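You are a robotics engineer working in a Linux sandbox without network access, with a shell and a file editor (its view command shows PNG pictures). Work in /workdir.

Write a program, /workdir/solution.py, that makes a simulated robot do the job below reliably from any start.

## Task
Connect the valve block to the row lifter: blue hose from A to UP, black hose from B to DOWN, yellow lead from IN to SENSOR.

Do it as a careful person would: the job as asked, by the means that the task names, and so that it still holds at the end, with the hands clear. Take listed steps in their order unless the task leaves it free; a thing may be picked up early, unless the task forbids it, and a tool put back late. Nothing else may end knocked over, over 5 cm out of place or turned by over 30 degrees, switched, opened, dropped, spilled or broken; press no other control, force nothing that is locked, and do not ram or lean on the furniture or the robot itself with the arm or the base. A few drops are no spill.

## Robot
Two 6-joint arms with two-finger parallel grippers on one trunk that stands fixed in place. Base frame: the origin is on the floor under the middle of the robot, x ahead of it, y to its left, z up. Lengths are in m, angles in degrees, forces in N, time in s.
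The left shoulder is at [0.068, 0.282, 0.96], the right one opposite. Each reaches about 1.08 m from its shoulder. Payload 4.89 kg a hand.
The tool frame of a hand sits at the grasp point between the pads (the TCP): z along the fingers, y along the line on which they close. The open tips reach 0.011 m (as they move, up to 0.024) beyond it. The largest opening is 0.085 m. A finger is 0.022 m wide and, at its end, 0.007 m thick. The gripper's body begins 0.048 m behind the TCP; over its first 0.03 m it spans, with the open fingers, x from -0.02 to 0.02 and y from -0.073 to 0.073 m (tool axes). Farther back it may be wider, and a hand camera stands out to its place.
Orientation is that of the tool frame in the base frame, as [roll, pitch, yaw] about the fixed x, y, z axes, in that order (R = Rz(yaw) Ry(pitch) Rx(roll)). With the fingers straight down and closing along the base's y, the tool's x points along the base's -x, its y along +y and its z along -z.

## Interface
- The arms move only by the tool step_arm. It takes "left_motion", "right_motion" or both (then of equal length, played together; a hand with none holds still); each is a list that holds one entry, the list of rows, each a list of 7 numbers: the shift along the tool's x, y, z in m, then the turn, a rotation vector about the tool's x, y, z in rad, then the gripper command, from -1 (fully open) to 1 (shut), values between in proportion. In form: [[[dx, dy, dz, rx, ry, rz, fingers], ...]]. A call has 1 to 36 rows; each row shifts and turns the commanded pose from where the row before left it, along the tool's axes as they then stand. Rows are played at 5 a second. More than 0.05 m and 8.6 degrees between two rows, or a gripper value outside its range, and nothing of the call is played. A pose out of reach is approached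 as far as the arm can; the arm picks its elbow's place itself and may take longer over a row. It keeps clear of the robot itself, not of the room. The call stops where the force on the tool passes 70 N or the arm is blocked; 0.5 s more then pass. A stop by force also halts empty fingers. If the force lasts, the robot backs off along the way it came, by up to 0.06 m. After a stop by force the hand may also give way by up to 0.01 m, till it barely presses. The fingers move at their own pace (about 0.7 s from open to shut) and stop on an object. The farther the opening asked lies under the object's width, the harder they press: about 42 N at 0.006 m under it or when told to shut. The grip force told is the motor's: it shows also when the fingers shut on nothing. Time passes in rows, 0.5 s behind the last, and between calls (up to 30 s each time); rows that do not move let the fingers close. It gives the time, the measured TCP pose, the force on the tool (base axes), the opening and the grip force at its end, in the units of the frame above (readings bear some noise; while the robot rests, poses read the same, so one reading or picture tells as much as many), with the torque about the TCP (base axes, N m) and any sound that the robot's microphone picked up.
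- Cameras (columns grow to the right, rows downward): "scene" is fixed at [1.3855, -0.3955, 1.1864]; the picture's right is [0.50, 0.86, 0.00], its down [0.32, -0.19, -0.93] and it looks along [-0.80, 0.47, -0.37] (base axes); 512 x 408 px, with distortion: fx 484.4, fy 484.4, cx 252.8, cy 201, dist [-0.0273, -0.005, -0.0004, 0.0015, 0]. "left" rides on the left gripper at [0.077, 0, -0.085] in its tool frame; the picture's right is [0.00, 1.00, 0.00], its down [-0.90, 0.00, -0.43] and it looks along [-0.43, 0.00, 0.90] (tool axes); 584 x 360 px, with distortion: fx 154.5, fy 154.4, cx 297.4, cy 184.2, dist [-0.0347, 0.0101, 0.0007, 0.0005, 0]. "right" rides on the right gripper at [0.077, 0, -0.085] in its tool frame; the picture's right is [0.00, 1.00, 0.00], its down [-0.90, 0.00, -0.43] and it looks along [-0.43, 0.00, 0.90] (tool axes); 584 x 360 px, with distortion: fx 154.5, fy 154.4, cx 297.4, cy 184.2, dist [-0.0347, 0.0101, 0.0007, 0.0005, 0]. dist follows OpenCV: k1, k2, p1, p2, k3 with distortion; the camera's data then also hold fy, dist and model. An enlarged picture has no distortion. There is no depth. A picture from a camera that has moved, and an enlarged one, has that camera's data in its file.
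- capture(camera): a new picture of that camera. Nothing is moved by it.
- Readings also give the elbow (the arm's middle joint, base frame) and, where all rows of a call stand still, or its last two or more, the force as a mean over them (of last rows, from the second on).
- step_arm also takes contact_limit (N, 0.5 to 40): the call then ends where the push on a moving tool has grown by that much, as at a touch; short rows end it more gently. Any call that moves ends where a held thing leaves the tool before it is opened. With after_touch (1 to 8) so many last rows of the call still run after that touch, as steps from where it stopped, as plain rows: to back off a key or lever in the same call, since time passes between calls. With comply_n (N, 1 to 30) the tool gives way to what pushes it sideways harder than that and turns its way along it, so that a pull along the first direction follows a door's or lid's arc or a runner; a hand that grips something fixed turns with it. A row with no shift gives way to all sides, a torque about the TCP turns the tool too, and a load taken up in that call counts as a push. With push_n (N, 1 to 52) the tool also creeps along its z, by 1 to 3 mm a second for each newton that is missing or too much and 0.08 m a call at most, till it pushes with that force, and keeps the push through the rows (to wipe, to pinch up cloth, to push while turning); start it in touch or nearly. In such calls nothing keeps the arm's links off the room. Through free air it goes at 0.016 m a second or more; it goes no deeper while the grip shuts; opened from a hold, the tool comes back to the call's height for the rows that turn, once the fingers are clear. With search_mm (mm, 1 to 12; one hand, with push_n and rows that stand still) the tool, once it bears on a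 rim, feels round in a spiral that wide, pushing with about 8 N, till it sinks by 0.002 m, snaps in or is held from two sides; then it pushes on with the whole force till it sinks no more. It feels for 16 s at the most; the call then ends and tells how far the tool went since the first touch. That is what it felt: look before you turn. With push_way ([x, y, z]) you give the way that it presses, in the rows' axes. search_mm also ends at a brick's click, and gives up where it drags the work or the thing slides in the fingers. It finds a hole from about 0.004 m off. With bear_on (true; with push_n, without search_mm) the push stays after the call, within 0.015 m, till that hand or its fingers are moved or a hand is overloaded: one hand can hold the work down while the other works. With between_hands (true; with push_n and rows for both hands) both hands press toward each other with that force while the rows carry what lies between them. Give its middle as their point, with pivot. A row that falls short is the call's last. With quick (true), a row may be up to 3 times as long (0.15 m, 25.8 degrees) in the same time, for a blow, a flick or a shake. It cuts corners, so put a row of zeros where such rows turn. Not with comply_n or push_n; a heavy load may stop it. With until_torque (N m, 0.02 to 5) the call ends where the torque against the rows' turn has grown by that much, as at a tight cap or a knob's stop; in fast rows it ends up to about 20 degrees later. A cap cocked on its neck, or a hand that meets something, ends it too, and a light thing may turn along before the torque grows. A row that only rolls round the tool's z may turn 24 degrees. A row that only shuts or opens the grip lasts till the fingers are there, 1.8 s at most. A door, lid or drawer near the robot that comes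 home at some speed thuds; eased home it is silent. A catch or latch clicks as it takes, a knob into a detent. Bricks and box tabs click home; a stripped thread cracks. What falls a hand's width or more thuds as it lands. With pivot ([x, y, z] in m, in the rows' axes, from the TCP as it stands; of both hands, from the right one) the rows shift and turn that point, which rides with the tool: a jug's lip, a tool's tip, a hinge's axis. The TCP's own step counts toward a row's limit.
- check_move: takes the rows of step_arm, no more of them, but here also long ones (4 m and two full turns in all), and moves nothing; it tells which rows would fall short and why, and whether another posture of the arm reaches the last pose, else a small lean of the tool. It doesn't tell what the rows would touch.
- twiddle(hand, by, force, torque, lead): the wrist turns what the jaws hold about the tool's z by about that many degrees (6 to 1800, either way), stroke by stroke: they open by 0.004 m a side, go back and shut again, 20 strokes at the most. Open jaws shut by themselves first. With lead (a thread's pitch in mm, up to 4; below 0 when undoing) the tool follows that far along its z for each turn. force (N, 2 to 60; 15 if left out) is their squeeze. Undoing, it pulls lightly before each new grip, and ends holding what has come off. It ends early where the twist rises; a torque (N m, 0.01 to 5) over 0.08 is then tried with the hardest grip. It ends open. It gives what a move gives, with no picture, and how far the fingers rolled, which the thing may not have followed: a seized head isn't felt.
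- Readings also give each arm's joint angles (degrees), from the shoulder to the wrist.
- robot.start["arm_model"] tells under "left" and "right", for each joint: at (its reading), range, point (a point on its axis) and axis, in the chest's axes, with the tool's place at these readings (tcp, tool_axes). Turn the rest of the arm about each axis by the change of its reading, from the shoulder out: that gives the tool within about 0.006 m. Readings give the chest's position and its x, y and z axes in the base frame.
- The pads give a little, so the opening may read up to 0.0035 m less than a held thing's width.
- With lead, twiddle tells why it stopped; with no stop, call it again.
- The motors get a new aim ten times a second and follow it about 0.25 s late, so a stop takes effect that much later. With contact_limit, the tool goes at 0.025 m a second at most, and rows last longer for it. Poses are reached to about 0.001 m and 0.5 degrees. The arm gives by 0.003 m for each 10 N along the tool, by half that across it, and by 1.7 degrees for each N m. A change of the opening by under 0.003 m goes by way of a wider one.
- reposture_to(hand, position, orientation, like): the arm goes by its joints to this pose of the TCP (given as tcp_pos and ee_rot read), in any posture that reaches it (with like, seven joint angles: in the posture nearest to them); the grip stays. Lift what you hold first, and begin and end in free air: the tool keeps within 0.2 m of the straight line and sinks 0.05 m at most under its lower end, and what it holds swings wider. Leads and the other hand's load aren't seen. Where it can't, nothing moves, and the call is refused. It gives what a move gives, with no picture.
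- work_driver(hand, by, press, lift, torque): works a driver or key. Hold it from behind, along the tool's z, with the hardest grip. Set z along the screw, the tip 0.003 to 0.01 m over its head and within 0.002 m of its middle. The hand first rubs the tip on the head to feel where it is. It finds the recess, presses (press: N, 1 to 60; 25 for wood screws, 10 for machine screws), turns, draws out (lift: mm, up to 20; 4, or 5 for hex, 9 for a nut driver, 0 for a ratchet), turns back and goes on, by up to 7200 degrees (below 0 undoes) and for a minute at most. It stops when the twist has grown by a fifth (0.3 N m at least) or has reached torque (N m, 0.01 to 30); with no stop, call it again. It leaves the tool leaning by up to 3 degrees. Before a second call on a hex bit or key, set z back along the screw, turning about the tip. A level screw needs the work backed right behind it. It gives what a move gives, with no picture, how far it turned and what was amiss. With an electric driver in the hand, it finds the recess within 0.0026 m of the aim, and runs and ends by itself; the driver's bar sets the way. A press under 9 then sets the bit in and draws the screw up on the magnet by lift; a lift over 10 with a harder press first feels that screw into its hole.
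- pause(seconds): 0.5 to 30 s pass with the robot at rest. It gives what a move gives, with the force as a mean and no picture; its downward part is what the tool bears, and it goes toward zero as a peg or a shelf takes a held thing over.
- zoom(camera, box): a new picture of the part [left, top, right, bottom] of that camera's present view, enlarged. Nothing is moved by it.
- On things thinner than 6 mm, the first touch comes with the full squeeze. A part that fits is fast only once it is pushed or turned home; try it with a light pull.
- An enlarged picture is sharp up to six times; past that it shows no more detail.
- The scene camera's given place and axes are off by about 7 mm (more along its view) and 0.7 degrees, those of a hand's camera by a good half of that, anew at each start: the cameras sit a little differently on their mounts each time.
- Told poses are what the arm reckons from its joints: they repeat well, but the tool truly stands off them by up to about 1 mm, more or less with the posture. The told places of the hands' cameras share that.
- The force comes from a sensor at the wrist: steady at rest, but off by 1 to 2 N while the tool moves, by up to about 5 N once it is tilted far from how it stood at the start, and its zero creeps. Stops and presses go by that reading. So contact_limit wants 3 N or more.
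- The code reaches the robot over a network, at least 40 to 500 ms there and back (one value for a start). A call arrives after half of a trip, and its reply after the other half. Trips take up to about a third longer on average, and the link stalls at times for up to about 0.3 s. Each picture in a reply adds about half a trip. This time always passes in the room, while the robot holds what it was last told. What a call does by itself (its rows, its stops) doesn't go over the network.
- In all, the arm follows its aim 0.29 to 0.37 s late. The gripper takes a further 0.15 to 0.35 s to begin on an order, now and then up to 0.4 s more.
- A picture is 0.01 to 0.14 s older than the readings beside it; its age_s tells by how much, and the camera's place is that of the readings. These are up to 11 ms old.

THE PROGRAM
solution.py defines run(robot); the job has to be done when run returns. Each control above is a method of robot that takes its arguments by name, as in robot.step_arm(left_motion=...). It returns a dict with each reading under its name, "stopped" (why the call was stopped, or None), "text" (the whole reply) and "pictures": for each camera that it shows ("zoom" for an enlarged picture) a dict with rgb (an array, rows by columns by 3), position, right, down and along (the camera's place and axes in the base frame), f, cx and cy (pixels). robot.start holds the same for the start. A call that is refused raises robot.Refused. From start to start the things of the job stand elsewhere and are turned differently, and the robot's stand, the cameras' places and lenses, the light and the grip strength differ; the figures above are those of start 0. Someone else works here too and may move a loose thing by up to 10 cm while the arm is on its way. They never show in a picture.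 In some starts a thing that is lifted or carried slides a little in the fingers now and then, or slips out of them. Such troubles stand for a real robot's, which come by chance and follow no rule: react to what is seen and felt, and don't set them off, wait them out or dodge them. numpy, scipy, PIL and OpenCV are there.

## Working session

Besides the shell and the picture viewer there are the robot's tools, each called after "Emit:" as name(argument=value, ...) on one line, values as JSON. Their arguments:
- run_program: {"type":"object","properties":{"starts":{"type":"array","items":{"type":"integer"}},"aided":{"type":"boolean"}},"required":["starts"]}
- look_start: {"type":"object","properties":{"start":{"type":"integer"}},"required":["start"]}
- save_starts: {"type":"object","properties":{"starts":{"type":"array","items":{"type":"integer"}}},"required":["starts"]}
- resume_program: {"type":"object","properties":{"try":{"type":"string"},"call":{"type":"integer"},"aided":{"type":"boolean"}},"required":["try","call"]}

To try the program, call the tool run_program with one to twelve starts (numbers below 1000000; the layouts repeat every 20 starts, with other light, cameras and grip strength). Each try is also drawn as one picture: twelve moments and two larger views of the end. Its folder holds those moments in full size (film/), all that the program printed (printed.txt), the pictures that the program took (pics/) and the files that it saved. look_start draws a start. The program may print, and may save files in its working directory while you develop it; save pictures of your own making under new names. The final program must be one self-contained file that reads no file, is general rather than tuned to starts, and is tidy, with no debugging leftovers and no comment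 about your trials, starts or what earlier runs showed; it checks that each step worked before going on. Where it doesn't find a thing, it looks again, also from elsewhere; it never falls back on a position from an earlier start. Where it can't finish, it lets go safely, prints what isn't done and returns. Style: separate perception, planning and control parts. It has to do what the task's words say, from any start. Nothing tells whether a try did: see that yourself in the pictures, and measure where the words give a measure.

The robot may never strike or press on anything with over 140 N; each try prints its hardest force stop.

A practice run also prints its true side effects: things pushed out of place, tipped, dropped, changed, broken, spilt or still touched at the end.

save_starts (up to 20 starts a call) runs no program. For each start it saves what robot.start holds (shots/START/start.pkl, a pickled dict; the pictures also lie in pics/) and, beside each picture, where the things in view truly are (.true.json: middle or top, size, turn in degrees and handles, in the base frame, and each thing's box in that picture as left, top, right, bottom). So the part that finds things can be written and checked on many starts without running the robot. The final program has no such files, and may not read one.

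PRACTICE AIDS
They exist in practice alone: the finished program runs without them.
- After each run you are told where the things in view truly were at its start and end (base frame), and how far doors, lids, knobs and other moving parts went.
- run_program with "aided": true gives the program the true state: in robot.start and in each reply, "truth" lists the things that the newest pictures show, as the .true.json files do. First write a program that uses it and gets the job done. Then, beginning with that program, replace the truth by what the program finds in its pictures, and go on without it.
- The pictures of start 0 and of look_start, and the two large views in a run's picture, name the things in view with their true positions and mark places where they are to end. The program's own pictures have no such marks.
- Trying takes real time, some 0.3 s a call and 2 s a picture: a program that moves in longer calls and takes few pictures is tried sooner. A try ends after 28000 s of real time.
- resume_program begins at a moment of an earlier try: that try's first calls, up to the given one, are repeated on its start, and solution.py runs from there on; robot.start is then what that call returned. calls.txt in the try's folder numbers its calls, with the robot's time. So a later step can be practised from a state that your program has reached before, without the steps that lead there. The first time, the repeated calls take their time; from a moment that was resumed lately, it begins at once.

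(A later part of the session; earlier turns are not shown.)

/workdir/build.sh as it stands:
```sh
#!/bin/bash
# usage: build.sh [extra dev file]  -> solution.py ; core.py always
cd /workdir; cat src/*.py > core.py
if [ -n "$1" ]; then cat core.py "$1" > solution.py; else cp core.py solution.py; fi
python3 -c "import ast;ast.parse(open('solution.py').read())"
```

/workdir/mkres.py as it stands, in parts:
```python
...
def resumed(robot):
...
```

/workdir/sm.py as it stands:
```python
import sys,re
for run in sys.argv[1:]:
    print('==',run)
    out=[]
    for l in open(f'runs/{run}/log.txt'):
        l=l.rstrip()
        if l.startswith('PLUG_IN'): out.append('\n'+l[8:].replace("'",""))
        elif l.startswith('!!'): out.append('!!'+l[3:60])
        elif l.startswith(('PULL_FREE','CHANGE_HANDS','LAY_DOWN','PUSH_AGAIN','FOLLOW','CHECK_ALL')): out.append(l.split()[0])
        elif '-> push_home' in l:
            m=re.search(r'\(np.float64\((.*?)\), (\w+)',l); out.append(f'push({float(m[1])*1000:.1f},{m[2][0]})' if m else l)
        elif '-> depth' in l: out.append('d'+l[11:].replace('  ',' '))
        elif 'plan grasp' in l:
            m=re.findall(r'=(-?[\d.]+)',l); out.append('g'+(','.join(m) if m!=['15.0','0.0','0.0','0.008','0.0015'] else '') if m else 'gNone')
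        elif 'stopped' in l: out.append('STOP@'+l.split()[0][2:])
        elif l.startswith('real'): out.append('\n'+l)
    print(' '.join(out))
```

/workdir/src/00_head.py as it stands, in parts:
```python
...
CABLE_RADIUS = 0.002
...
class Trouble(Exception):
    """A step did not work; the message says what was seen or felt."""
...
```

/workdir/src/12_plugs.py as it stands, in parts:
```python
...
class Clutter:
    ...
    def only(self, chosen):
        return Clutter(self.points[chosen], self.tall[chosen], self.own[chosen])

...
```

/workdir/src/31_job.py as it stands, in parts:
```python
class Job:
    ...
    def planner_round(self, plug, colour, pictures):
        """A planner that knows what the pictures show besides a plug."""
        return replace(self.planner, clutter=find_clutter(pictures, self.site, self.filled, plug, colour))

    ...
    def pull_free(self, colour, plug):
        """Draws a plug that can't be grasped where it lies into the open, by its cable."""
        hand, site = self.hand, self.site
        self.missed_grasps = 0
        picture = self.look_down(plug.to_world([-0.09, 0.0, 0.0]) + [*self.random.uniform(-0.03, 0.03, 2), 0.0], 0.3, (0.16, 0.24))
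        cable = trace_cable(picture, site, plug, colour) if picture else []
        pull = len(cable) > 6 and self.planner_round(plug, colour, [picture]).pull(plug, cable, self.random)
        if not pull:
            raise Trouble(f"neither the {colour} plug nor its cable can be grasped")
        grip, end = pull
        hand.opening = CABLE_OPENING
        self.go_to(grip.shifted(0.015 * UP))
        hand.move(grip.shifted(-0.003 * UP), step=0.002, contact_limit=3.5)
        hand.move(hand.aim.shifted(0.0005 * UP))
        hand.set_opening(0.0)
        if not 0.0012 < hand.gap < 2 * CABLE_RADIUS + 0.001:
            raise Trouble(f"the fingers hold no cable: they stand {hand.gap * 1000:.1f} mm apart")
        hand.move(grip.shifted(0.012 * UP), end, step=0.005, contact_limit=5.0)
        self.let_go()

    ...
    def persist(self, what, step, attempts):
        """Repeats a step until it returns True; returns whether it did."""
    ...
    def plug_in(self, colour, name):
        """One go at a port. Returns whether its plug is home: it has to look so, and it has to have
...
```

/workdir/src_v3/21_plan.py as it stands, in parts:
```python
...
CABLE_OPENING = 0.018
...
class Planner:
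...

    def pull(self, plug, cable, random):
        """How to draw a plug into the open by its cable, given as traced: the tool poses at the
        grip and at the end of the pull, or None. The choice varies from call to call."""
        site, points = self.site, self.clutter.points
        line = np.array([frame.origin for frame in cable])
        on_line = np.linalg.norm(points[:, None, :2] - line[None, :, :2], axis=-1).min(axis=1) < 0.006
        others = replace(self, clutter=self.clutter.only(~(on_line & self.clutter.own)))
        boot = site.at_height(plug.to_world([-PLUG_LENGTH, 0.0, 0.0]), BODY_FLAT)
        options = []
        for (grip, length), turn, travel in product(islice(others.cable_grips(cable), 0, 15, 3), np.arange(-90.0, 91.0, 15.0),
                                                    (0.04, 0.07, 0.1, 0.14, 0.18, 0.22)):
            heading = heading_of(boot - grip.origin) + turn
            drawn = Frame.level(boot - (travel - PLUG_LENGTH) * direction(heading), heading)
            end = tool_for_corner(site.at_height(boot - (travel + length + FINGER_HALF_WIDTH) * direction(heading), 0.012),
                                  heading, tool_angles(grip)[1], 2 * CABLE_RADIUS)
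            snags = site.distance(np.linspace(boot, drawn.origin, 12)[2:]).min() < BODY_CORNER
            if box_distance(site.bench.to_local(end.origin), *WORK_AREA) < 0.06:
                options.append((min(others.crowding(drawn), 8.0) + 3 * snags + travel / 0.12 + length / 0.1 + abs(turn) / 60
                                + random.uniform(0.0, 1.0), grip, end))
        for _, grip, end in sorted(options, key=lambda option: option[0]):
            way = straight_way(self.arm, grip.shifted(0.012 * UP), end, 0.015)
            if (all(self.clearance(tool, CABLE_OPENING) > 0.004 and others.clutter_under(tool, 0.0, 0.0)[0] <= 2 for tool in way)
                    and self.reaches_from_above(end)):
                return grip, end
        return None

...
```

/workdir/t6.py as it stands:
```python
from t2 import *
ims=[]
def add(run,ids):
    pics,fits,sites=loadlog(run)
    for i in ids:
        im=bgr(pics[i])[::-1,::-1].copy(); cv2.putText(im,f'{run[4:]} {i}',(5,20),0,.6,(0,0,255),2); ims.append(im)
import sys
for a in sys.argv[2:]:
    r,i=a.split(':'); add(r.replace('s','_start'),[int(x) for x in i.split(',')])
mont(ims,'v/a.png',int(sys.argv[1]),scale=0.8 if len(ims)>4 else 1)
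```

```bash
cd /workdir && python3 - <<'E'
def sub(f,a,b):
    s=open(f).read(); assert s.count(a)==1,(f,a); open(f,'w').write(s.replace(a,b))
H,P,L,J='src/00_head.py','src/12_plugs.py','src/21_plan.py','src/31_job.py'
sub(L,'''    def pull(self, plug, cable, random):
        """How to draw a plug into the open by its cable, given as traced: the tool poses at the
        grip and at the end of the pull, or None. The choice varies from call to call."""
        site, points = self.site, self.clutter.points
        line = np.array([frame.origin for frame in cable])
        on_line = np.linalg.norm(points[:, None, :2] - line[None, :, :2], axis=-1).min(axis=1) < 0.006
        others = replace(self, clutter=self.clutter.only(~(on_line & self.clutter.own)))
''','''    def pull(self, plug, cable, random, bundled):
        """How to draw a plug into the open by its cable, given as traced: the tool poses at the grip
        and at the end of the pull, or None. If bundled, a cable that lies against it may be pinched
        too. The choice varies from call to call."""
        site, clutter = self.site, self.clutter
        line = np.array([frame.origin for frame in cable])
        off_line = np.linalg.norm(clutter.points[:, None, :2] - line[None, :, :2], axis=-1).min(axis=1)
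        pinched = (off_line < 0.006) & clutter.own | (off_line < CABLE_OPENING / 2) & ~clutter.tall & bundled
        others = replace(self, clutter=clutter.only(~pinched))
''')
sub(J,'''        pull = len(cable) > 6 and self.planner_round(plug, colour, [picture]).pull(plug, cable, self.random)
        if not pull:
            raise Trouble(f"neither the {colour} plug nor its cable can be grasped")
''','''        if len(cable) < 7:
            raise Trouble(f"the {colour} plug's cable was not made out")
        planner = self.planner_round(plug, colour, [picture])
        pull = planner.pull(plug, cable, self.random, bundled=False) or planner.pull(plug, cable, self.random, bundled=True)
        if not pull:
            raise Trouble(f"neither the {colour} plug nor its cable can be grasped")
''')
sub(J,'if not 0.0012 < hand.gap < 2 * CABLE_RADIUS + 0.001:','if not 0.0012 < hand.gap < 4 * CABLE_RADIUS + 0.001:')
E
cat > b_go.py <<'E'
def run(robot):
    job=resumed(robot); _STATE['job']=job
    job.random=np.random.default_rng(SEED)
    print(job.persist('x',lambda: job.plug_in(*WHAT),8))
SEED=1; WHAT=('black','DOWN')
E
python3 mkres.py 013_start9 A,UP,B b_go.py
```

```text
(no output)
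```

Emit:
resume_program(try="013_start9", call=179)

```text
start 9: the program ran to its end; ended at 503 s after 48 calls; force stops 0; side effects: none; picture: runs/015_start9/film.png
truly, at the start (base frame, m): blue air hose middle [0.568, -0.032, 0.723]; blue hose plug middle [0.412, 0.149, 0.727], turned 16.0 degrees; blue hose plug middle [0.775, -0.153, 0.728], turned -96.0 degrees; black air hose middle [0.728, -0.111, 0.726]; black hose plug middle [0.571, 0.074, 0.727], turned 18.0 degrees; black hose plug middle [0.938, -0.222, 0.727], turned -95.0 degrees; yellow sensor lead middle [0.645, -0.059, 0.722]; yellow lead plug middle [0.502, 0.133, 0.727], turned 12.0 degrees; yellow lead plug middle [0.842, -0.194, 0.727], turned -100.0 degrees; hook-up chart middle [0.806, 0.264, 0.853], turned -32.0 degrees
truly, at the end (base frame, m): blue air hose middle [0.618, -0.046, 0.736]; blue hose plug middle [0.545, 0.142, 0.758], turned -45.0 degrees; blue hose plug middle [0.807, -0.12, 0.758], turned -45.0 degrees; black air hose middle [0.596, -0.07, 0.736]; black hose plug middle [0.581, 0.107, 0.758], turned -45.0 degrees; black hose plug middle [0.771, -0.084, 0.758], turned -45.0 degrees; yellow sensor lead middle [0.572, -0.053, 0.73]; yellow lead plug middle [0.587, 0.055, 0.731], turned -88.0 degrees; yellow lead plug middle [0.735, -0.173, 0.727], turned -100.0 degrees; hook-up chart middle [0.806, 0.264, 0.853], turned -32.0 degrees; new cartridge middle [1.046, -0.362, 0.768], turned -45.0 degrees; clogged cartridge middle [1.092, -0.315, 0.768], turned -45.0 degrees; cartridge rack middle [1.069, -0.338, 0.732], turned -45.0 degrees
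True
```

```bash
cd /workdir && cut -c1-170 runs/015_start9/log.txt | head -60; python3 t6.py 3 015s9:1,2,3,4,5,6
```

```text
PLUG_IN ['black', 'DOWN']
LOCATE ['black']
  t=398.0 r n=6 [] [-11.3, -185.1, 256.0] h=-0.4 t=-0.2 F=[-0.8, -1.3, -0.2] gap=0.0853 miss=1.1  
  t=399.7 r n=3 [] [-12.4, -185.8, 255.9] h=0.1 t=-0.2 F=[-0.5, -0.4, -0.2] gap=0.0853 miss=0.3  
   find black pic 0 ['B(-35,-263,7.5 h-55)']
  t=403.0 r n=6 [] [34.3, -250.2, 140.4] h=0.1 t=0.1 F=[-0.2, -0.5, 0.2] gap=0.0853 miss=0.6  
   find black pic 1 ['B(-35,-266,7.5 h-55)']
   fit inspect black pic1 m=0.57 B(-34,-265,6.3 h-56) | vs guess [-0.7, 1.2, -1.2] [0.1, -1.7, -0.4]
   plan grasp None 0.0s
PULL_FREE ['black']
  t=406.8 r n=6 [] [-3.8, -155.8, 216.2] h=0.1 t=0.1 F=[-0.7, -0.7, 0.1] gap=0.0853 miss=0.4  
   trace pic 2 76
   plan pull None 0.2s
   plan pull ['B(-80,-195,26.6 h120)', 'B(-175,-41,38.6 h122)'] 1.0s
  t=413.2 r n=14 [] [-79.3, -195.5, 41.0] h=-59.2 t=20.1 F=[-1.1, 0.8, 0.0] gap=0.0175 miss=1.0  
  t=414.9 r n=3 [] [-79.6, -194.6, 42.1] h=-59.7 t=20.1 F=[-0.6, -0.1, -0.3] gap=0.0175 miss=0.5  
  t=418.1 r n=12 ['cont'] [-79.6, -194.4, 26.5] h=-59.7 t=20.1 F=[-0.4, 0.0, 0.9] gap=0.0175 miss=0.0 stopped in row 11 (right hand): the force on the tool changed by as 
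  t=419.8 r n=3 [] [-79.6, -194.4, 26.5] h=-59.7 t=20.1 F=[-0.2, 0.1, 0.5] gap=0.0175 miss=0.5  
  t=421.8 r n=1 [] [-79.6, -194.4, 26.5] h=-59.7 t=20.1 F=[0.1, 0.2, 0.7] gap=0.0035 miss=0.5  
  t=432.5 r n=42 ['cont'] [-175.3, -41.0, 39.4] h=-58.2 t=19.8 F=[-0.4, 0.1, 0.3] gap=0.0035 miss=0.8  
LET_GO []
  t=434.2 r n=1 [] [-175.2, -41.0, 39.4] h=-58.2 t=19.8 F=[-0.4, 0.3, 0.3] gap=0.0275 miss=0.8  
  t=436.1 r n=4 [] [-181.2, -31.8, 67.9] h=-58.2 t=19.8 F=[-0.7, 0.3, -0.5] gap=0.0275 miss=1.3  
  t=437.8 r n=3 [] [-180.4, -32.3, 66.8] h=-58.2 t=20.2 F=[-0.1, 0.4, 0.0] gap=0.0275 miss=0.3  
  -> plug_in False
PLUG_IN ['black', 'DOWN']
LOCATE ['black']
  t=439.9 r n=5 [] [-180.4, -32.3, 134.6] h=-58.2 t=20.3 F=[-0.8, 0.1, -0.5] gap=0.0275 miss=0.5  
  t=443.2 r n=11 [] [-14.0, -202.1, 256.2] h=0.0 t=-0.1 F=[-0.4, -0.8, -0.2] gap=0.0853 miss=1.0  
  t=444.9 r n=3 [] [-14.2, -203.3, 256.3] h=0.0 t=0.1 F=[-0.3, -0.3, -0.1] gap=0.0853 miss=0.6  
   find black pic 3 ['B(-133,-114,7.5 h-35)']
  t=447.9 r n=6 [] [-66.8, -105.5, 141.2] h=0.0 t=0.1 F=[-0.9, -0.6, 0.1] gap=0.0853 miss=0.6  
   find black pic 4 ['B(-133,-114,7.5 h-35)']
   fit inspect black pic4 m=0.64 B(-136,-116,6.0 h-40) | vs guess [-1.4, -3.3, -1.5] [0.5, -0.7, -5.3]
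   plan grasp Grasp(tilt=8.0, twist=0.0, set_back=0.0, play=0.008, tips=0.0045) 0.1s
PICK_UP ['black']
  t=452.6 r n=10 [] [-148.6, -103.6, 57.9] h=-40.1 t=8.1 F=[-0.2, 0.1, 0.0] gap=0.0333 miss=1.1  
  t=454.4 r n=3 [] [-149.1, -104.6, 58.0] h=-40.6 t=8.1 F=[-0.3, 0.0, -0.2] gap=0.0333 miss=0.5  
   fit pick_up black pic5 m=0.61 B(-136,-116,7.3 h-40) | vs guess [-0.2, 0.0, 1.3] [-0.1, 0.9, 0.1]
  t=458.6 r n=10 ['cont'] [-149.5, -104.4, 29.9] h=-40.6 t=8.1 F=[-0.1, 0.1, 0.2] gap=0.0333 miss=0.4  
  t=460.2 r n=1 [] [-149.3, -104.6, 31.2] h=-40.6 t=8.2 F=[0.1, 0.6, 2.3] gap=0.0168 miss=1.3  
CARRY []
  t=471.7 r n=46 ['cont'] [-43.3, -110.8, 61.6] h=-0.3 t=8.2 F=[0.2, -0.5, 0.0] gap=0.0165 miss=0.8  
INSERT ['black']
SEE_HELD ['black']
   fit see_held black pic6 m=0.50 B(-26,-110,37.5 h1) | vs guess [-0.2, -0.1, -0.3] [36.0, 0.5, 1.2]
   fit see_held black pic6 m=0.49 B(-25,-110,37.4 h1) | vs guess [-0.1, 0.1, -0.4] [11.3, -0.3, 1.2]
   fit see_held black pic6 m=0.49 B(-25,-110,37.4 h1) | vs guess [-0.1, -0.1, -0.4] [-24.0, 0.5, 1.2]
  -> held [-14.5, -0.0, 26.5] [-126.1, -8.3, 178.7]
  t=475.6 r n=4 [] [-34.2, -110.4, 61.8] h=-1.4 t=8.6 F=[-0.3, -0.4, -0.5] gap=0.0165 miss=0.9  
  t=477.3 r n=3 [] [-34.6, -109.3, 61.9] h=-1.4 t=8.2 F=[-0.3, -0.3, -0.5] gap=0.0165 miss=0.5  
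PUSH_HOME []
  t=479.4 r n=4 [] [-31.3, -109.7, 61.8] h=-1.4 t=8.2 F=[-0.1, -0.8, -0.1] gap=0.0165 miss=0.7  
  t=481.3 r n=4 [] [-27.4, -110.3, 62.1] h=-1.5 t=8.1 F=[-2.3, -2.4, -0.6] gap=0.0165 miss=0.7  
  t=483.2 r n=4 [] [-25.9, -110.4, 62.0] h=-1.4 t=8.0 F=[-5.0, -1.4, 0.3] gap=0.0165 miss=1.9  
  t=485.0 r n=4 [] [-23.6, -110.2, 62.0] h=-1.5 t=8.0 F=[-4.5, -2.3, 0.9] gap=0.0165 miss=2.0  
  t=486.9 r n=4 [] [-22.2, -110.4, 62.3] h=-1.5 t=7.6 F=[-8.5, -2.0, -0.1] gap=0.0165 miss=3.3  
  t=488.6 r n=3 [] [-21.2, -110.3, 62.3] h=-1.4 t=7.5 F=[-11.6, -0.8, 0.4] gap=0.0165 miss=3.9  
  t=490.4 r n=3 [] [-19.4, -110.4, 62.4] h=-1.4 t=7.6 F=[-9.3, -1.3, -0.3] gap=0.0165 miss=3.2  
  t=492.1 r n=3 [] [-17.8, -110.5, 62.3] h=-1.4 t=7.6 F=[-9.5, -0.7, 0.5] gap=0.0165 miss=3.2  ['heard: snap']
```

View /workdir/v/a.png

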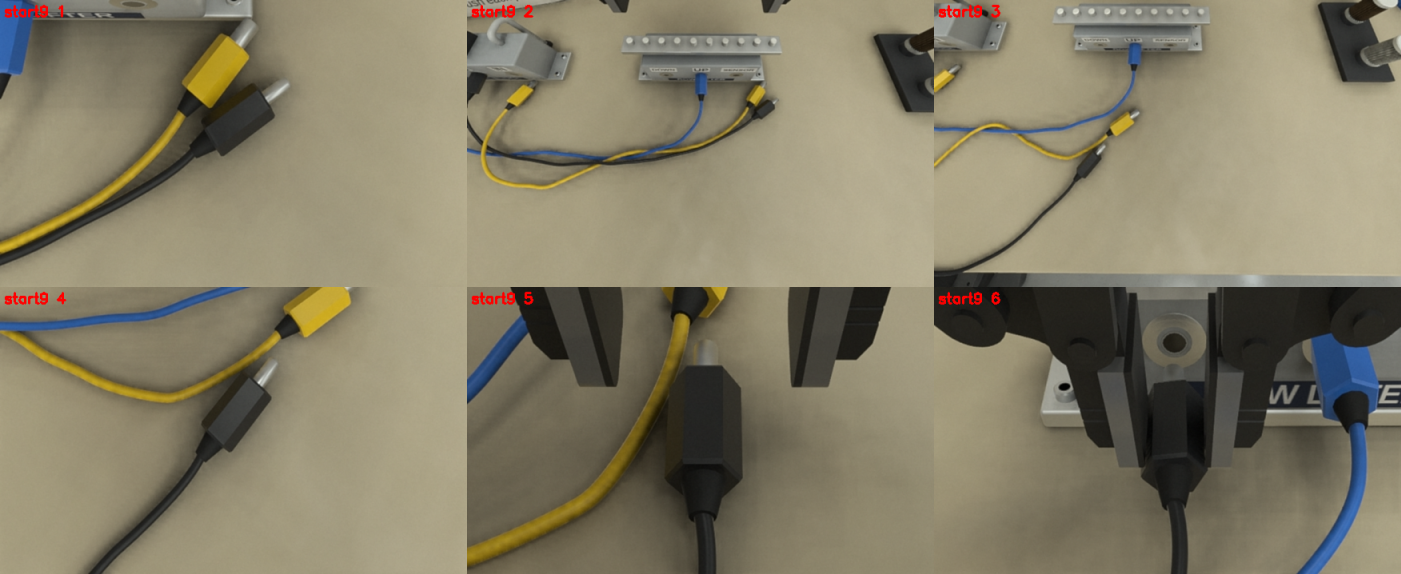

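```bash
cd /workdir && ./build.sh d_log.py
```

```text
(no output)
```

Emit:
run_program(starts=[20,22,29,52,35,37,21,24,49,26])

```text
start 20: the program ran to its end; ended at 580 s after 313 calls; force stops 0; side effects: none; picture: runs/016_start20/film.png
truly, at the start (base frame, m): blue air hose middle [0.767, 0.051, 0.722]; blue hose plug middle [0.533, 0.103, 0.727], turned 53.0 degrees; blue hose plug middle [1.004, 0.078, 0.727], turned -59.0 degrees; black air hose middle [0.712, -0.031, 0.723]; black hose plug middle [0.476, 0.017, 0.727], turned 57.0 degrees; black hose plug middle [0.95, 0.004, 0.727], turned -58.0 degrees; yellow sensor lead middle [0.627, -0.01, 0.722]; yellow lead plug middle [0.403, -0.026, 0.727], turned 57.0 degrees; yellow lead plug middle [0.857, 0.058, 0.727], turned -59.0 degrees; hook-up chart middle [0.651, 0.364, 0.853], turned 12.0 degrees
truly, at the end (base frame, m): blue air hose middle [0.667, 0.054, 0.734]; blue hose plug middle [0.485, 0.136, 0.758], turned 0.0 degrees; blue hose plug middle [0.854, 0.135, 0.758], turned -2.0 degrees; black air hose middle [0.689, 0.03, 0.736]; black hose plug middle [0.535, 0.136, 0.758], turned 0.0 degrees; black hose plug middle [0.805, 0.136, 0.758], turned 0.0 degrees; yellow sensor lead middle [0.731, 0.042, 0.74]; yellow lead plug middle [0.585, 0.135, 0.758], turned -1.0 degrees; yellow lead plug middle [0.905, 0.136, 0.758], turned 0.0 degrees
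All six plugs are home.

start 22: the program ran to its end; ended at 788 s after 401 calls; force stops 0; side effects: none; picture: runs/016_start22/film.png
truly, at the start (base frame, m): blue air hose middle [0.771, -0.108, 0.722]; blue hose plug middle [0.629, 0.084, 0.727], turned 12.0 degrees; blue hose plug middle [0.969, -0.243, 0.727], turned -100.0 degrees; black air hose middle [0.619, 0.074, 0.723]; black hose plug middle [0.51, 0.289, 0.727], turned 4.0 degrees; black hose plug middle [0.798, -0.084, 0.727], turned -108.0 degrees; yellow sensor lead middle [0.643, -0.032, 0.723]; yellow lead plug middle [0.489, 0.151, 0.727], turned 16.0 degrees; yellow lead plug middle [0.848, -0.156, 0.728], turned -97.0 degrees; hook-up chart middle [0.875, 0.272, 0.853], turned -48.0 degrees
truly, at the end (base frame, m): blue air hose middle [0.657, -0.01, 0.734]; blue hose plug middle [0.581, 0.177, 0.758], turned -45.0 degrees; blue hose plug middle [0.842, -0.084, 0.758], turned -45.0 degrees; black air hose middle [0.698, -0.033, 0.761]; black hose plug middle [0.616, 0.141, 0.758], turned -44.0 degrees; black hose plug middle [0.806, -0.05, 0.758], turned -44.0 degrees; yellow sensor lead middle [0.696, -0.077, 0.742]; yellow lead plug middle [0.651, 0.106, 0.758], turned 136.0 degrees; yellow lead plug middle [0.877, -0.12, 0.758], turned -46.0 degrees
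The yellow plug for SENSOR: the plug could not be carried to its place
The yellow plug for SENSOR: the plug could not be carried to its place
All six plugs are home.

start 29: the program ran to its end; ended at 757 s after 372 calls; force stops 0; side effects: none; picture: runs/016_start29/film.png
truly, at the start (base frame, m): blue air hose middle [0.568, -0.032, 0.723]; blue hose plug middle [0.412, 0.149, 0.727], turned 16.0 degrees; blue hose plug middle [0.775, -0.153, 0.728], turned -96.0 degrees; black air hose middle [0.728, -0.111, 0.726]; black hose plug middle [0.571, 0.074, 0.727], turned 18.0 degrees; black hose plug middle [0.938, -0.222, 0.727], turned -95.0 degrees; yellow sensor lead middle [0.645, -0.059, 0.722]; yellow lead plug middle [0.502, 0.133, 0.727], turned 12.0 degrees; yellow lead plug middle [0.842, -0.194, 0.727], turned -100.0 degrees; hook-up chart middle [0.806, 0.264, 0.853], turned -32.0 degrees
truly, at the end (base frame, m): blue air hose middle [0.618, -0.043, 0.735]; blue hose plug middle [0.545, 0.142, 0.758], turned -44.0 degrees; blue hose plug middle [0.806, -0.119, 0.758], turned -47.0 degrees; black air hose middle [0.611, -0.08, 0.739]; black hose plug middle [0.58, 0.106, 0.758], turned -45.0 degrees; black hose plug middle [0.771, -0.084, 0.758], turned -45.0 degrees; yellow sensor lead middle [0.655, -0.1, 0.742]; yellow lead plug middle [0.616, 0.071, 0.758], turned -45.0 degrees; yellow lead plug middle [0.842, -0.155, 0.758], turned -45.0 degrees
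The black plug no longer looks home in DOWN
All six plugs are home.

start 52: the program ran to its end; ended at 771 s after 398 calls; force stops 0; side effects: none; picture: runs/016_start52/film.png
truly, at the start (base frame, m): blue air hose middle [0.686, -0.104, 0.723]; blue hose plug middle [0.588, 0.115, 0.727], turned 1.0 degrees; blue hose plug middle [0.847, -0.271, 0.727], turned -103.0 degrees; black air hose middle [0.637, -0.077, 0.722]; black hose plug middle [0.496, 0.123, 0.727], turned 26.0 degrees; black hose plug middle [0.817, -0.206, 0.727], turned -84.0 degrees; yellow sensor lead middle [0.568, -0.035, 0.724]; yellow lead plug middle [0.389, 0.128, 0.727], turned 29.0 degrees; yellow lead plug middle [0.787, -0.12, 0.728], turned -82.0 degrees; hook-up chart middle [0.872, 0.231, 0.853], turned -35.0 degrees
truly, at the end (base frame, m): blue air hose middle [0.67, -0.01, 0.742]; blue hose plug middle [0.581, 0.177, 0.758], turned -44.0 degrees; blue hose plug middle [0.842, -0.085, 0.758], turned -45.0 degrees; black air hose middle [0.703, -0.037, 0.739]; black hose plug middle [0.616, 0.141, 0.758], turned -44.0 degrees; black hose plug middle [0.807, -0.05, 0.758], turned -44.0 degrees; yellow sensor lead middle [0.689, -0.066, 0.741]; yellow lead plug middle [0.651, 0.106, 0.758], turned -45.0 degrees; yellow lead plug middle [0.877, -0.12, 0.757], turned 134.0 degrees
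The yellow plug for SENSOR: neither the yellow plug nor its cable can be grasped
The yellow plug for SENSOR: the fingers met something 6 mm before the grasp
The yellow plug for SENSOR: the plug could not be carried to its place
All six plugs are home.

start 35: the program ran to its end; ended at 519 s after 288 calls; force stops 0; side effects: none; picture: runs/016_start35/film.png
truly, at the start (base frame, m): blue air hose middle [0.544, -0.107, 0.722]; blue hose plug middle [0.41, 0.092, 0.727], turned 9.0 degrees; blue hose plug middle [0.735, -0.251, 0.727], turned -103.0 degrees; black air hose middle [0.723, -0.087, 0.722]; black hose plug middle [0.585, 0.109, 0.727], turned 11.0 degrees; black hose plug middle [0.917, -0.226, 0.727], turned -101.0 degrees; yellow sensor lead middle [0.557, 0.016, 0.722]; yellow lead plug middle [0.434, 0.221, 0.727], turned 7.0 degrees; yellow lead plug middle [0.741, -0.137, 0.727], turned -105.0 degrees; hook-up chart middle [0.839, 0.228, 0.853], turned -57.0 degrees
truly, at the end (base frame, m): blue air hose middle [0.656, -0.01, 0.741]; blue hose plug middle [0.581, 0.177, 0.758], turned -45.0 degrees; blue hose plug middle [0.842, -0.084, 0.758], turned -45.0 degrees; black air hose middle [0.635, -0.035, 0.734]; black hose plug middle [0.616, 0.142, 0.758], turned -45.0 degrees; black hose plug middle [0.807, -0.049, 0.758], turned -45.0 degrees; yellow sensor lead middle [0.691, -0.07, 0.737]; yellow lead plug middle [0.651, 0.107, 0.758], turned -45.0 degrees; yellow lead plug middle [0.878, -0.12, 0.758], turned -45.0 degrees
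All six plugs are home.

start 37: the program ran to its end; ended at 581 s after 302 calls; force stops 0; side effects: none; picture: runs/016_start37/film.png
truly, at the start (base frame, m): blue air hose middle [0.52, -0.052, 0.722]; blue hose plug middle [0.389, 0.149, 0.727], turned 9.0 degrees; blue hose plug middle [0.709, -0.198, 0.727], turned -103.0 degrees; black air hose middle [0.646, -0.075, 0.722]; black hose plug middle [0.487, 0.104, 0.727], turned 17.0 degrees; black hose plug middle [0.854, -0.192, 0.727], turned -95.0 degrees; yellow sensor lead middle [0.615, 0.009, 0.722]; yellow lead plug middle [0.46, 0.189, 0.727], turned 12.0 degrees; yellow lead plug middle [0.799, -0.14, 0.727], turned -100.0 degrees; hook-up chart middle [0.876, 0.199, 0.853], turned -36.0 degrees
truly, at the end (base frame, m): blue air hose middle [0.622, 0.028, 0.735]; blue hose plug middle [0.545, 0.213, 0.758], turned -45.0 degrees; blue hose plug middle [0.807, -0.049, 0.758], turned -45.0 degrees; black air hose middle [0.595, 0.003, 0.736]; black hose plug middle [0.581, 0.177, 0.758], turned -45.0 degrees; black hose plug middle [0.771, -0.014, 0.758], turned -45.0 degrees; yellow sensor lead middle [0.692, -0.021, 0.736]; yellow lead plug middle [0.616, 0.142, 0.758], turned -45.0 degrees; yellow lead plug middle [0.842, -0.084, 0.758], turned -45.0 degrees
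All six plugs are home.

start 21: the program ran to its end; ended at 602 s after 317 calls; force stops 0; side effects: none; picture: runs/016_start21/film.png
truly, at the start (base frame, m): blue air hose middle [0.508, -0.085, 0.722]; blue hose plug middle [0.407, 0.132, 0.727], turned 1.0 degrees; blue hose plug middle [0.675, -0.257, 0.727], turned -111.0 degrees; black air hose middle [0.58, 0.002, 0.722]; black hose plug middle [0.449, 0.202, 0.727], turned 9.0 degrees; black hose plug middle [0.77, -0.143, 0.727], turned -103.0 degrees; yellow sensor lead middle [0.644, -0.087, 0.723]; yellow lead plug middle [0.507, 0.109, 0.728], turned 11.0 degrees; yellow lead plug middle [0.836, -0.229, 0.727], turned -102.0 degrees; hook-up chart middle [0.806, 0.247, 0.853], turned -27.0 degrees
truly, at the end (base frame, m): blue air hose middle [0.617, -0.047, 0.739]; blue hose plug middle [0.545, 0.142, 0.758], turned -45.0 degrees; blue hose plug middle [0.807, -0.12, 0.758], turned -45.0 degrees; black air hose middle [0.606, -0.053, 0.737]; black hose plug middle [0.58, 0.107, 0.758], turned -45.0 degrees; black hose plug middle [0.771, -0.084, 0.758], turned -45.0 degrees; yellow sensor lead middle [0.663, -0.116, 0.734]; yellow lead plug middle [0.616, 0.071, 0.758], turned -45.0 degrees; yellow lead plug middle [0.842, -0.155, 0.758], turned -45.0 degrees
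The blue plug for UP: the fingers hold no plug: they stand 0.0 mm apart
All six plugs are home.

start 24: the program ran to its end; ended at 644 s after 288 calls; force stops 0; side effects: none; picture: runs/016_start24/film.png
truly, at the start (base frame, m): blue air hose middle [0.517, -0.218, 0.722]; blue hose plug middle [0.382, -0.021, 0.727], turned 10.0 degrees; blue hose plug middle [0.709, -0.36, 0.727], turned -102.0 degrees; black air hose middle [0.481, -0.093, 0.722]; black hose plug middle [0.351, 0.108, 0.727], turned 8.0 degrees; black hose plug middle [0.669, -0.24, 0.727], turned -104.0 degrees; yellow sensor lead middle [0.56, 0.009, 0.722]; yellow lead plug middle [0.461, 0.226, 0.727], turned 0.0 degrees; yellow lead plug middle [0.725, -0.164, 0.727], turned -112.0 degrees; hook-up chart middle [0.854, 0.114, 0.853], turned -57.0 degrees
truly, at the end (base frame, m): blue air hose middle [0.585, -0.082, 0.741]; blue hose plug middle [0.51, 0.107, 0.758], turned -45.0 degrees; blue hose plug middle [0.771, -0.155, 0.758], turned -45.0 degrees; black air hose middle [0.56, -0.102, 0.735]; black hose plug middle [0.545, 0.071, 0.758], turned -45.0 degrees; black hose plug middle [0.736, -0.12, 0.758], turned -45.0 degrees; yellow sensor lead middle [0.619, -0.137, 0.738]; yellow lead plug middle [0.58, 0.036, 0.758], turned -45.0 degrees; yellow lead plug middle [0.807, -0.19, 0.758], turned -45.0 degrees
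All six plugs are home.

start 49: the program ran to its end; ended at 530 s after 281 calls; force stops 0; side effects: none; picture: runs/016_start49/film.png
truly, at the start (base frame, m): blue air hose middle [0.568, -0.032, 0.723]; blue hose plug middle [0.412, 0.149, 0.727], turned 16.0 degrees; blue hose plug middle [0.775, -0.153, 0.728], turned -96.0 degrees; black air hose middle [0.728, -0.111, 0.726]; black hose plug middle [0.571, 0.074, 0.727], turned 18.0 degrees; black hose plug middle [0.938, -0.222, 0.727], turned -95.0 degrees; yellow sensor lead middle [0.645, -0.059, 0.722]; yellow lead plug middle [0.502, 0.133, 0.727], turned 12.0 degrees; yellow lead plug middle [0.842, -0.194, 0.727], turned -100.0 degrees; hook-up chart middle [0.806, 0.264, 0.853], turned -32.0 degrees
truly, at the end (base frame, m): blue air hose middle [0.62, -0.045, 0.735]; blue hose plug middle [0.545, 0.142, 0.758], turned -45.0 degrees; blue hose plug middle [0.807, -0.12, 0.758], turned -45.0 degrees; black air hose middle [0.618, -0.082, 0.738]; black hose plug middle [0.58, 0.106, 0.758], turned -45.0 degrees; black hose plug middle [0.771, -0.085, 0.758], turned -46.0 degrees; yellow sensor lead middle [0.667, -0.104, 0.734]; yellow lead plug middle [0.616, 0.071, 0.758], turned -45.0 degrees; yellow lead plug middle [0.842, -0.155, 0.757], turned -44.0 degrees
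The blue plug for UP: the fingers hold no plug: they stand 2.3 mm apart
All six plugs are home.

start 26: the program ran to its end; ended at 506 s after 276 calls; force stops 0; side effects: none; picture: runs/016_start26/film.png
truly, at the start (base frame, m): blue air hose middle [0.55, -0.107, 0.722]; blue hose plug middle [0.42, 0.094, 0.727], turned 9.0 degrees; blue hose plug middle [0.739, -0.254, 0.727], turned -103.0 degrees; black air hose middle [0.602, -0.052, 0.722]; black hose plug middle [0.465, 0.144, 0.727], turned 10.0 degrees; black hose plug middle [0.795, -0.193, 0.727], turned -102.0 degrees; yellow sensor lead middle [0.661, -0.015, 0.722]; yellow lead plug middle [0.515, 0.175, 0.727], turned 13.0 degrees; yellow lead plug middle [0.861, -0.146, 0.727], turned -99.0 degrees; hook-up chart middle [0.865, 0.332, 0.853], turned -53.0 degrees
truly, at the end (base frame, m): blue air hose middle [0.622, 0.026, 0.736]; blue hose plug middle [0.545, 0.213, 0.758], turned -45.0 degrees; blue hose plug middle [0.806, -0.049, 0.757], turned -47.0 degrees; black air hose middle [0.596, 0.004, 0.736]; black hose plug middle [0.58, 0.177, 0.758], turned -45.0 degrees; black hose plug middle [0.771, -0.014, 0.758], turned -45.0 degrees; yellow sensor lead middle [0.676, -0.04, 0.735]; yellow lead plug middle [0.616, 0.142, 0.758], turned -45.0 degrees; yellow lead plug middle [0.842, -0.084, 0.758], turned -45.0 degrees
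The blue plug for A: the fingers hold no plug: they stand 0.0 mm apart
All six plugs are home.
```

```bash
cd /workdir && python3 sm.py 016_start22 016_start52 016_start29 016_start20 016_start24; ls runs/016_start22/film; grep -h '^real' runs/016_*/log.txt
```

```text
== 016_start22
g LAY_DOWN g15.0,24.0,0.0,0.008,0.0015 LAY_DOWN 
[blue, A] g15.0,-12.0,0.0,0.004,0.0045 push(0.1,T) d[ 0.9 0.2 -0.5] 
[blue, UP] g15.0,24.0,0.0,0.008,0.0015 push(0.2,T) d[ 0.8 0.2 -0.2] 
[black, B] g push(1.0,T) d[ 0.8 0.5 -0.3] 
[black, DOWN] g15.0,12.0,0.0,0.008,0.0015 push(0.3,T) d[ 0.7 0.2 -0.4] 
[yellow, IN] gNone PULL_FREE STOP@399.4 STOP@404.4 
[yellow, IN] gNone PULL_FREE STOP@427.6 
[yellow, IN] g8.0,0.0,0.0,0.008,0.0045 push(2.3,T) d[ 0.5 0.6 -0.3] 
[yellow, SENSOR] FOLLOW_LEAD PULL_FREE STOP@557.3 
[yellow, SENSOR] g8.0,0.0,0.0,0.008,0.0045 STOP@596.2 STOP@598.1 !!carry the plug could not be carried to its place !!plug_in the plug could not be carried to its place LAY_DOWN STOP@607.9 
[yellow, SENSOR] g8.0,0.0,0.0,0.008,0.0045 STOP@636.0 STOP@638.0 !!carry the plug could not be carried to its place !!plug_in the plug could not be carried to its place LAY_DOWN STOP@648.1 
[yellow, SENSOR] gNone PULL_FREE STOP@671.0 
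[yellow, SENSOR] g push(0.6,T) d[ 1.  0.4 -0.5] CHECK_ALL d[ 0.8 0.3 -0.4] d[ 0.5 0.1 -0.4] d[-0.3 -0.1 -0.2] d[ 0.3 0.1 -0.7] d[ 0.7 0.2 -0.5] d[ 0.8 0.2 -0.4] 
real 1138 from 15:24:14 cpu 59 rss 205
== 016_start52
g LAY_DOWN g LAY_DOWN 
[blue, A] g push(0.9,T) d[ 1.1 0.3 -0.8] 
[blue, UP] gNone PULL_FREE STOP@236.5 
[blue, UP] g15.0,0.0,0.0,0.008,0.0045 push(1.5,T) d[ 0.7 0.1 -0.3] 
[black, B] g push(1.5,T) d[ 0.8 0.2 -0.4] 
[black, DOWN] g push(1.5,T) d[ 0.9 0.1 -0.4] 
[yellow, IN] g15.0,-24.0,0.0,0.008,0.0015 push(5.4,F) 
[yellow, IN] d[-1.3 0.2 -0. ] PUSH_AGAIN push(0.6,T) d[ 0.2 -0. -0.3] 
[yellow, SENSOR] gNone PULL_FREE !!pull_free neither the yellow plug nor its cable can be gr !!plug_in neither the yellow plug nor its cable can be gras 
[yellow, SENSOR] gNone PULL_FREE STOP@529.5 STOP@541.9 
[yellow, SENSOR] g8.0,0.0,0.0,0.008,0.0045 STOP@565.7 !!pick_up the fingers met something 6 mm before the grasp !!plug_in the fingers met something 6 mm before the grasp 
[yellow, SENSOR] g8.0,0.0,0.005,0.008,0.0045 STOP@595.1 STOP@596.9 !!carry the plug could not be carried to its place !!plug_in the plug could not be carried to its place LAY_DOWN STOP@606.5 
[yellow, SENSOR] g15.0,0.0,0.0,0.008,0.0045 push(-10.3,F) STOP@686.5 push(-1.5,F) 
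[yellow, SENSOR] d[-3.  0.3 -0.4] PUSH_AGAIN push(0.0,T) d[ 0.5 0.1 -0.6] CHECK_ALL d[ 0.2 0.2 -0.6] d[ 0. -0.1 -0.2] d[ 0.3 -0. -0.2] d[ 0.3 0.2 -0.7] d[ 0.5 -0. -0.4] d[ 1. -0.1 -0.8] 
real 1187 from 15:23:41 cpu 55 rss 186
== 016_start29
g22.0,-12.0,0.0,0.008,0.0015 LAY_DOWN STOP@98.8 
[blue, A] g push(0.8,T) d[ 0.9 -0.1 -0.8] 
[blue, UP] g15.0,0.0,0.0,0.008,0.0045 STOP@206.4 push(-1.8,T) d[ 0.9 0.3 -0.8] 
[black, B] g15.0,24.0,0.0,0.004,0.0015 push(1.6,T) d[ 0.6 -0. -0.9] 
[black, DOWN] gNone PULL_FREE STOP@337.5 
[black, DOWN] g8.0,0.0,0.0,0.008,0.0015 push(0.6,T) d[ 0.9 0.2 -0.7] 
[yellow, IN] gNone PULL_FREE STOP@439.2 
[yellow, IN] g push(1.0,T) d[ 0.6 -0.2 -0.4] 
[yellow, SENSOR] gNone PULL_FREE STOP@548.1 STOP@557.2 
[yellow, SENSOR] g15.0,0.0,0.0,0.004,0.0015 push(1.6,T) d[ 1.2 0.2 -0.6] CHECK_ALL d[ 0.8 -0.1 -0.6] d[ 0.7 -0. -0.5] d[-2.7 0.3 -0.9] d[ 0.1 0. -1. ] d[ 1.2 0.4 -1. ] d[ 0.6 -0. -0.5] 
[black, DOWN] d[-2.7 0.3 -1. ] PUSH_AGAIN push(1.7,F) d[ 1.4 0.2 -0.8] CHECK_ALL d[ 0.7 0.3 -0.4] d[ 0.8 -0.1 -0.6] d[ 1.4 0.2 -1.1] d[ 0.3 0.1 -1.2] d[ 1.1 0.4 -1. ] d[ 0.9 -0.3 -0.8] 
real 1035 from 15:24:16 cpu 52 rss 179
== 016_start20
g LAY_DOWN 
[blue, A] g15.0,-12.0,0.0,0.008,0.0015 push(1.0,T) d[ 0.7 0.2 -0.8] 
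[blue, UP] g22.0,0.0,0.0,0.004,0.0015 push(1.9,T) d[ 0.8 -0.1 -0.6] 
[black, B] g8.0,0.0,0.0,0.008,0.0015 push(1.1,T) d[ 0.9 0.3 -0.9] 
[black, DOWN] g push(1.4,T) d[ 0.4 0. -0.6] 
[yellow, IN] g15.0,24.0,0.0,0.008,0.0015 push(2.9,T) d[ 0.  0.3 -0.5] 
[yellow, SENSOR] gNone PULL_FREE STOP@402.8 STOP@408.2 
[yellow, SENSOR] gNone PULL_FREE STOP@434.4 STOP@439.6 
[yellow, SENSOR] gNone PULL_FREE STOP@464.0 
[yellow, SENSOR] g15.0,12.0,0.0,0.008,0.0015 push(1.6,T) d[ 0.7 -0.6 -0.3] CHECK_ALL d[ 0.6 -0.5 -0.4] d[-0.3 0.2 -0.5] d[ 0.7 -0.1 -0.8] d[ 1.5 0.3 -1.1] d[-0.2 -0.1 -0.7] d[ 1.1 0.3 -1.1] 
real 866 from 15:24:14 cpu 44 rss 203
== 016_start24
g15.0,0.0,0.0,0.004,0.0015 LAY_DOWN STOP@113.9 g30.0,24.0,0.0,0.008,0.0015 LAY_DOWN STOP@167.3 
[blue, A] g8.0,0.0,0.0,0.008,0.0045 push(0.6,T) d[ 0.5 0.4 -0.5] 
[blue, UP] g push(1.0,T) d[ 0.5 0.1 -0.3] 
[black, B] g push(1.3,T) d[ 1.4 0.1 -0.6] 
[black, DOWN] g15.0,0.0,0.005,0.004,0.0015 push(1.0,T) d[ 0.9 0.1 -0.7] 
[yellow, IN] g push(2.5,T) d[ 1.  0.4 -0.1] 
[yellow, SENSOR] g push(1.5,T) d[ 0.7 0. -0.3] CHECK_ALL d[ 1.  0. -0.1] d[ 1.  0.1 -0.2] d[ 0.8 0.4 -0.6] d[ 1.2 0.4 -0.6] d[ 0.5 0.1 -0.4] d[ 0.7 0.2 -0.7] 
real 872 from 15:23:40 cpu 41 rss 180
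00_0s.png
01_26s.png
02_63s.png
03_95s.png
04_122s.png
05_184s.png
06_235s.png
07_333s.png
08_416s.png
09_516s.png
10_711s.png
11_788s.png
real 866 from 15:24:14 cpu 44 rss 203
real 829 from 15:24:50 cpu 47 rss 180
real 1138 from 15:24:14 cpu 59 rss 205
real 872 from 15:23:40 cpu 41 rss 180
real 728 from 15:23:41 cpu 41 rss 174
real 1035 from 15:24:16 cpu 52 rss 179
real 778 from 15:24:14 cpu 41 rss 177
real 818 from 15:23:40 cpu 42 rss 178
real 823 from 15:24:52 cpu 43 rss 178
real 1187 from 15:23:41 cpu 55 rss 186
```

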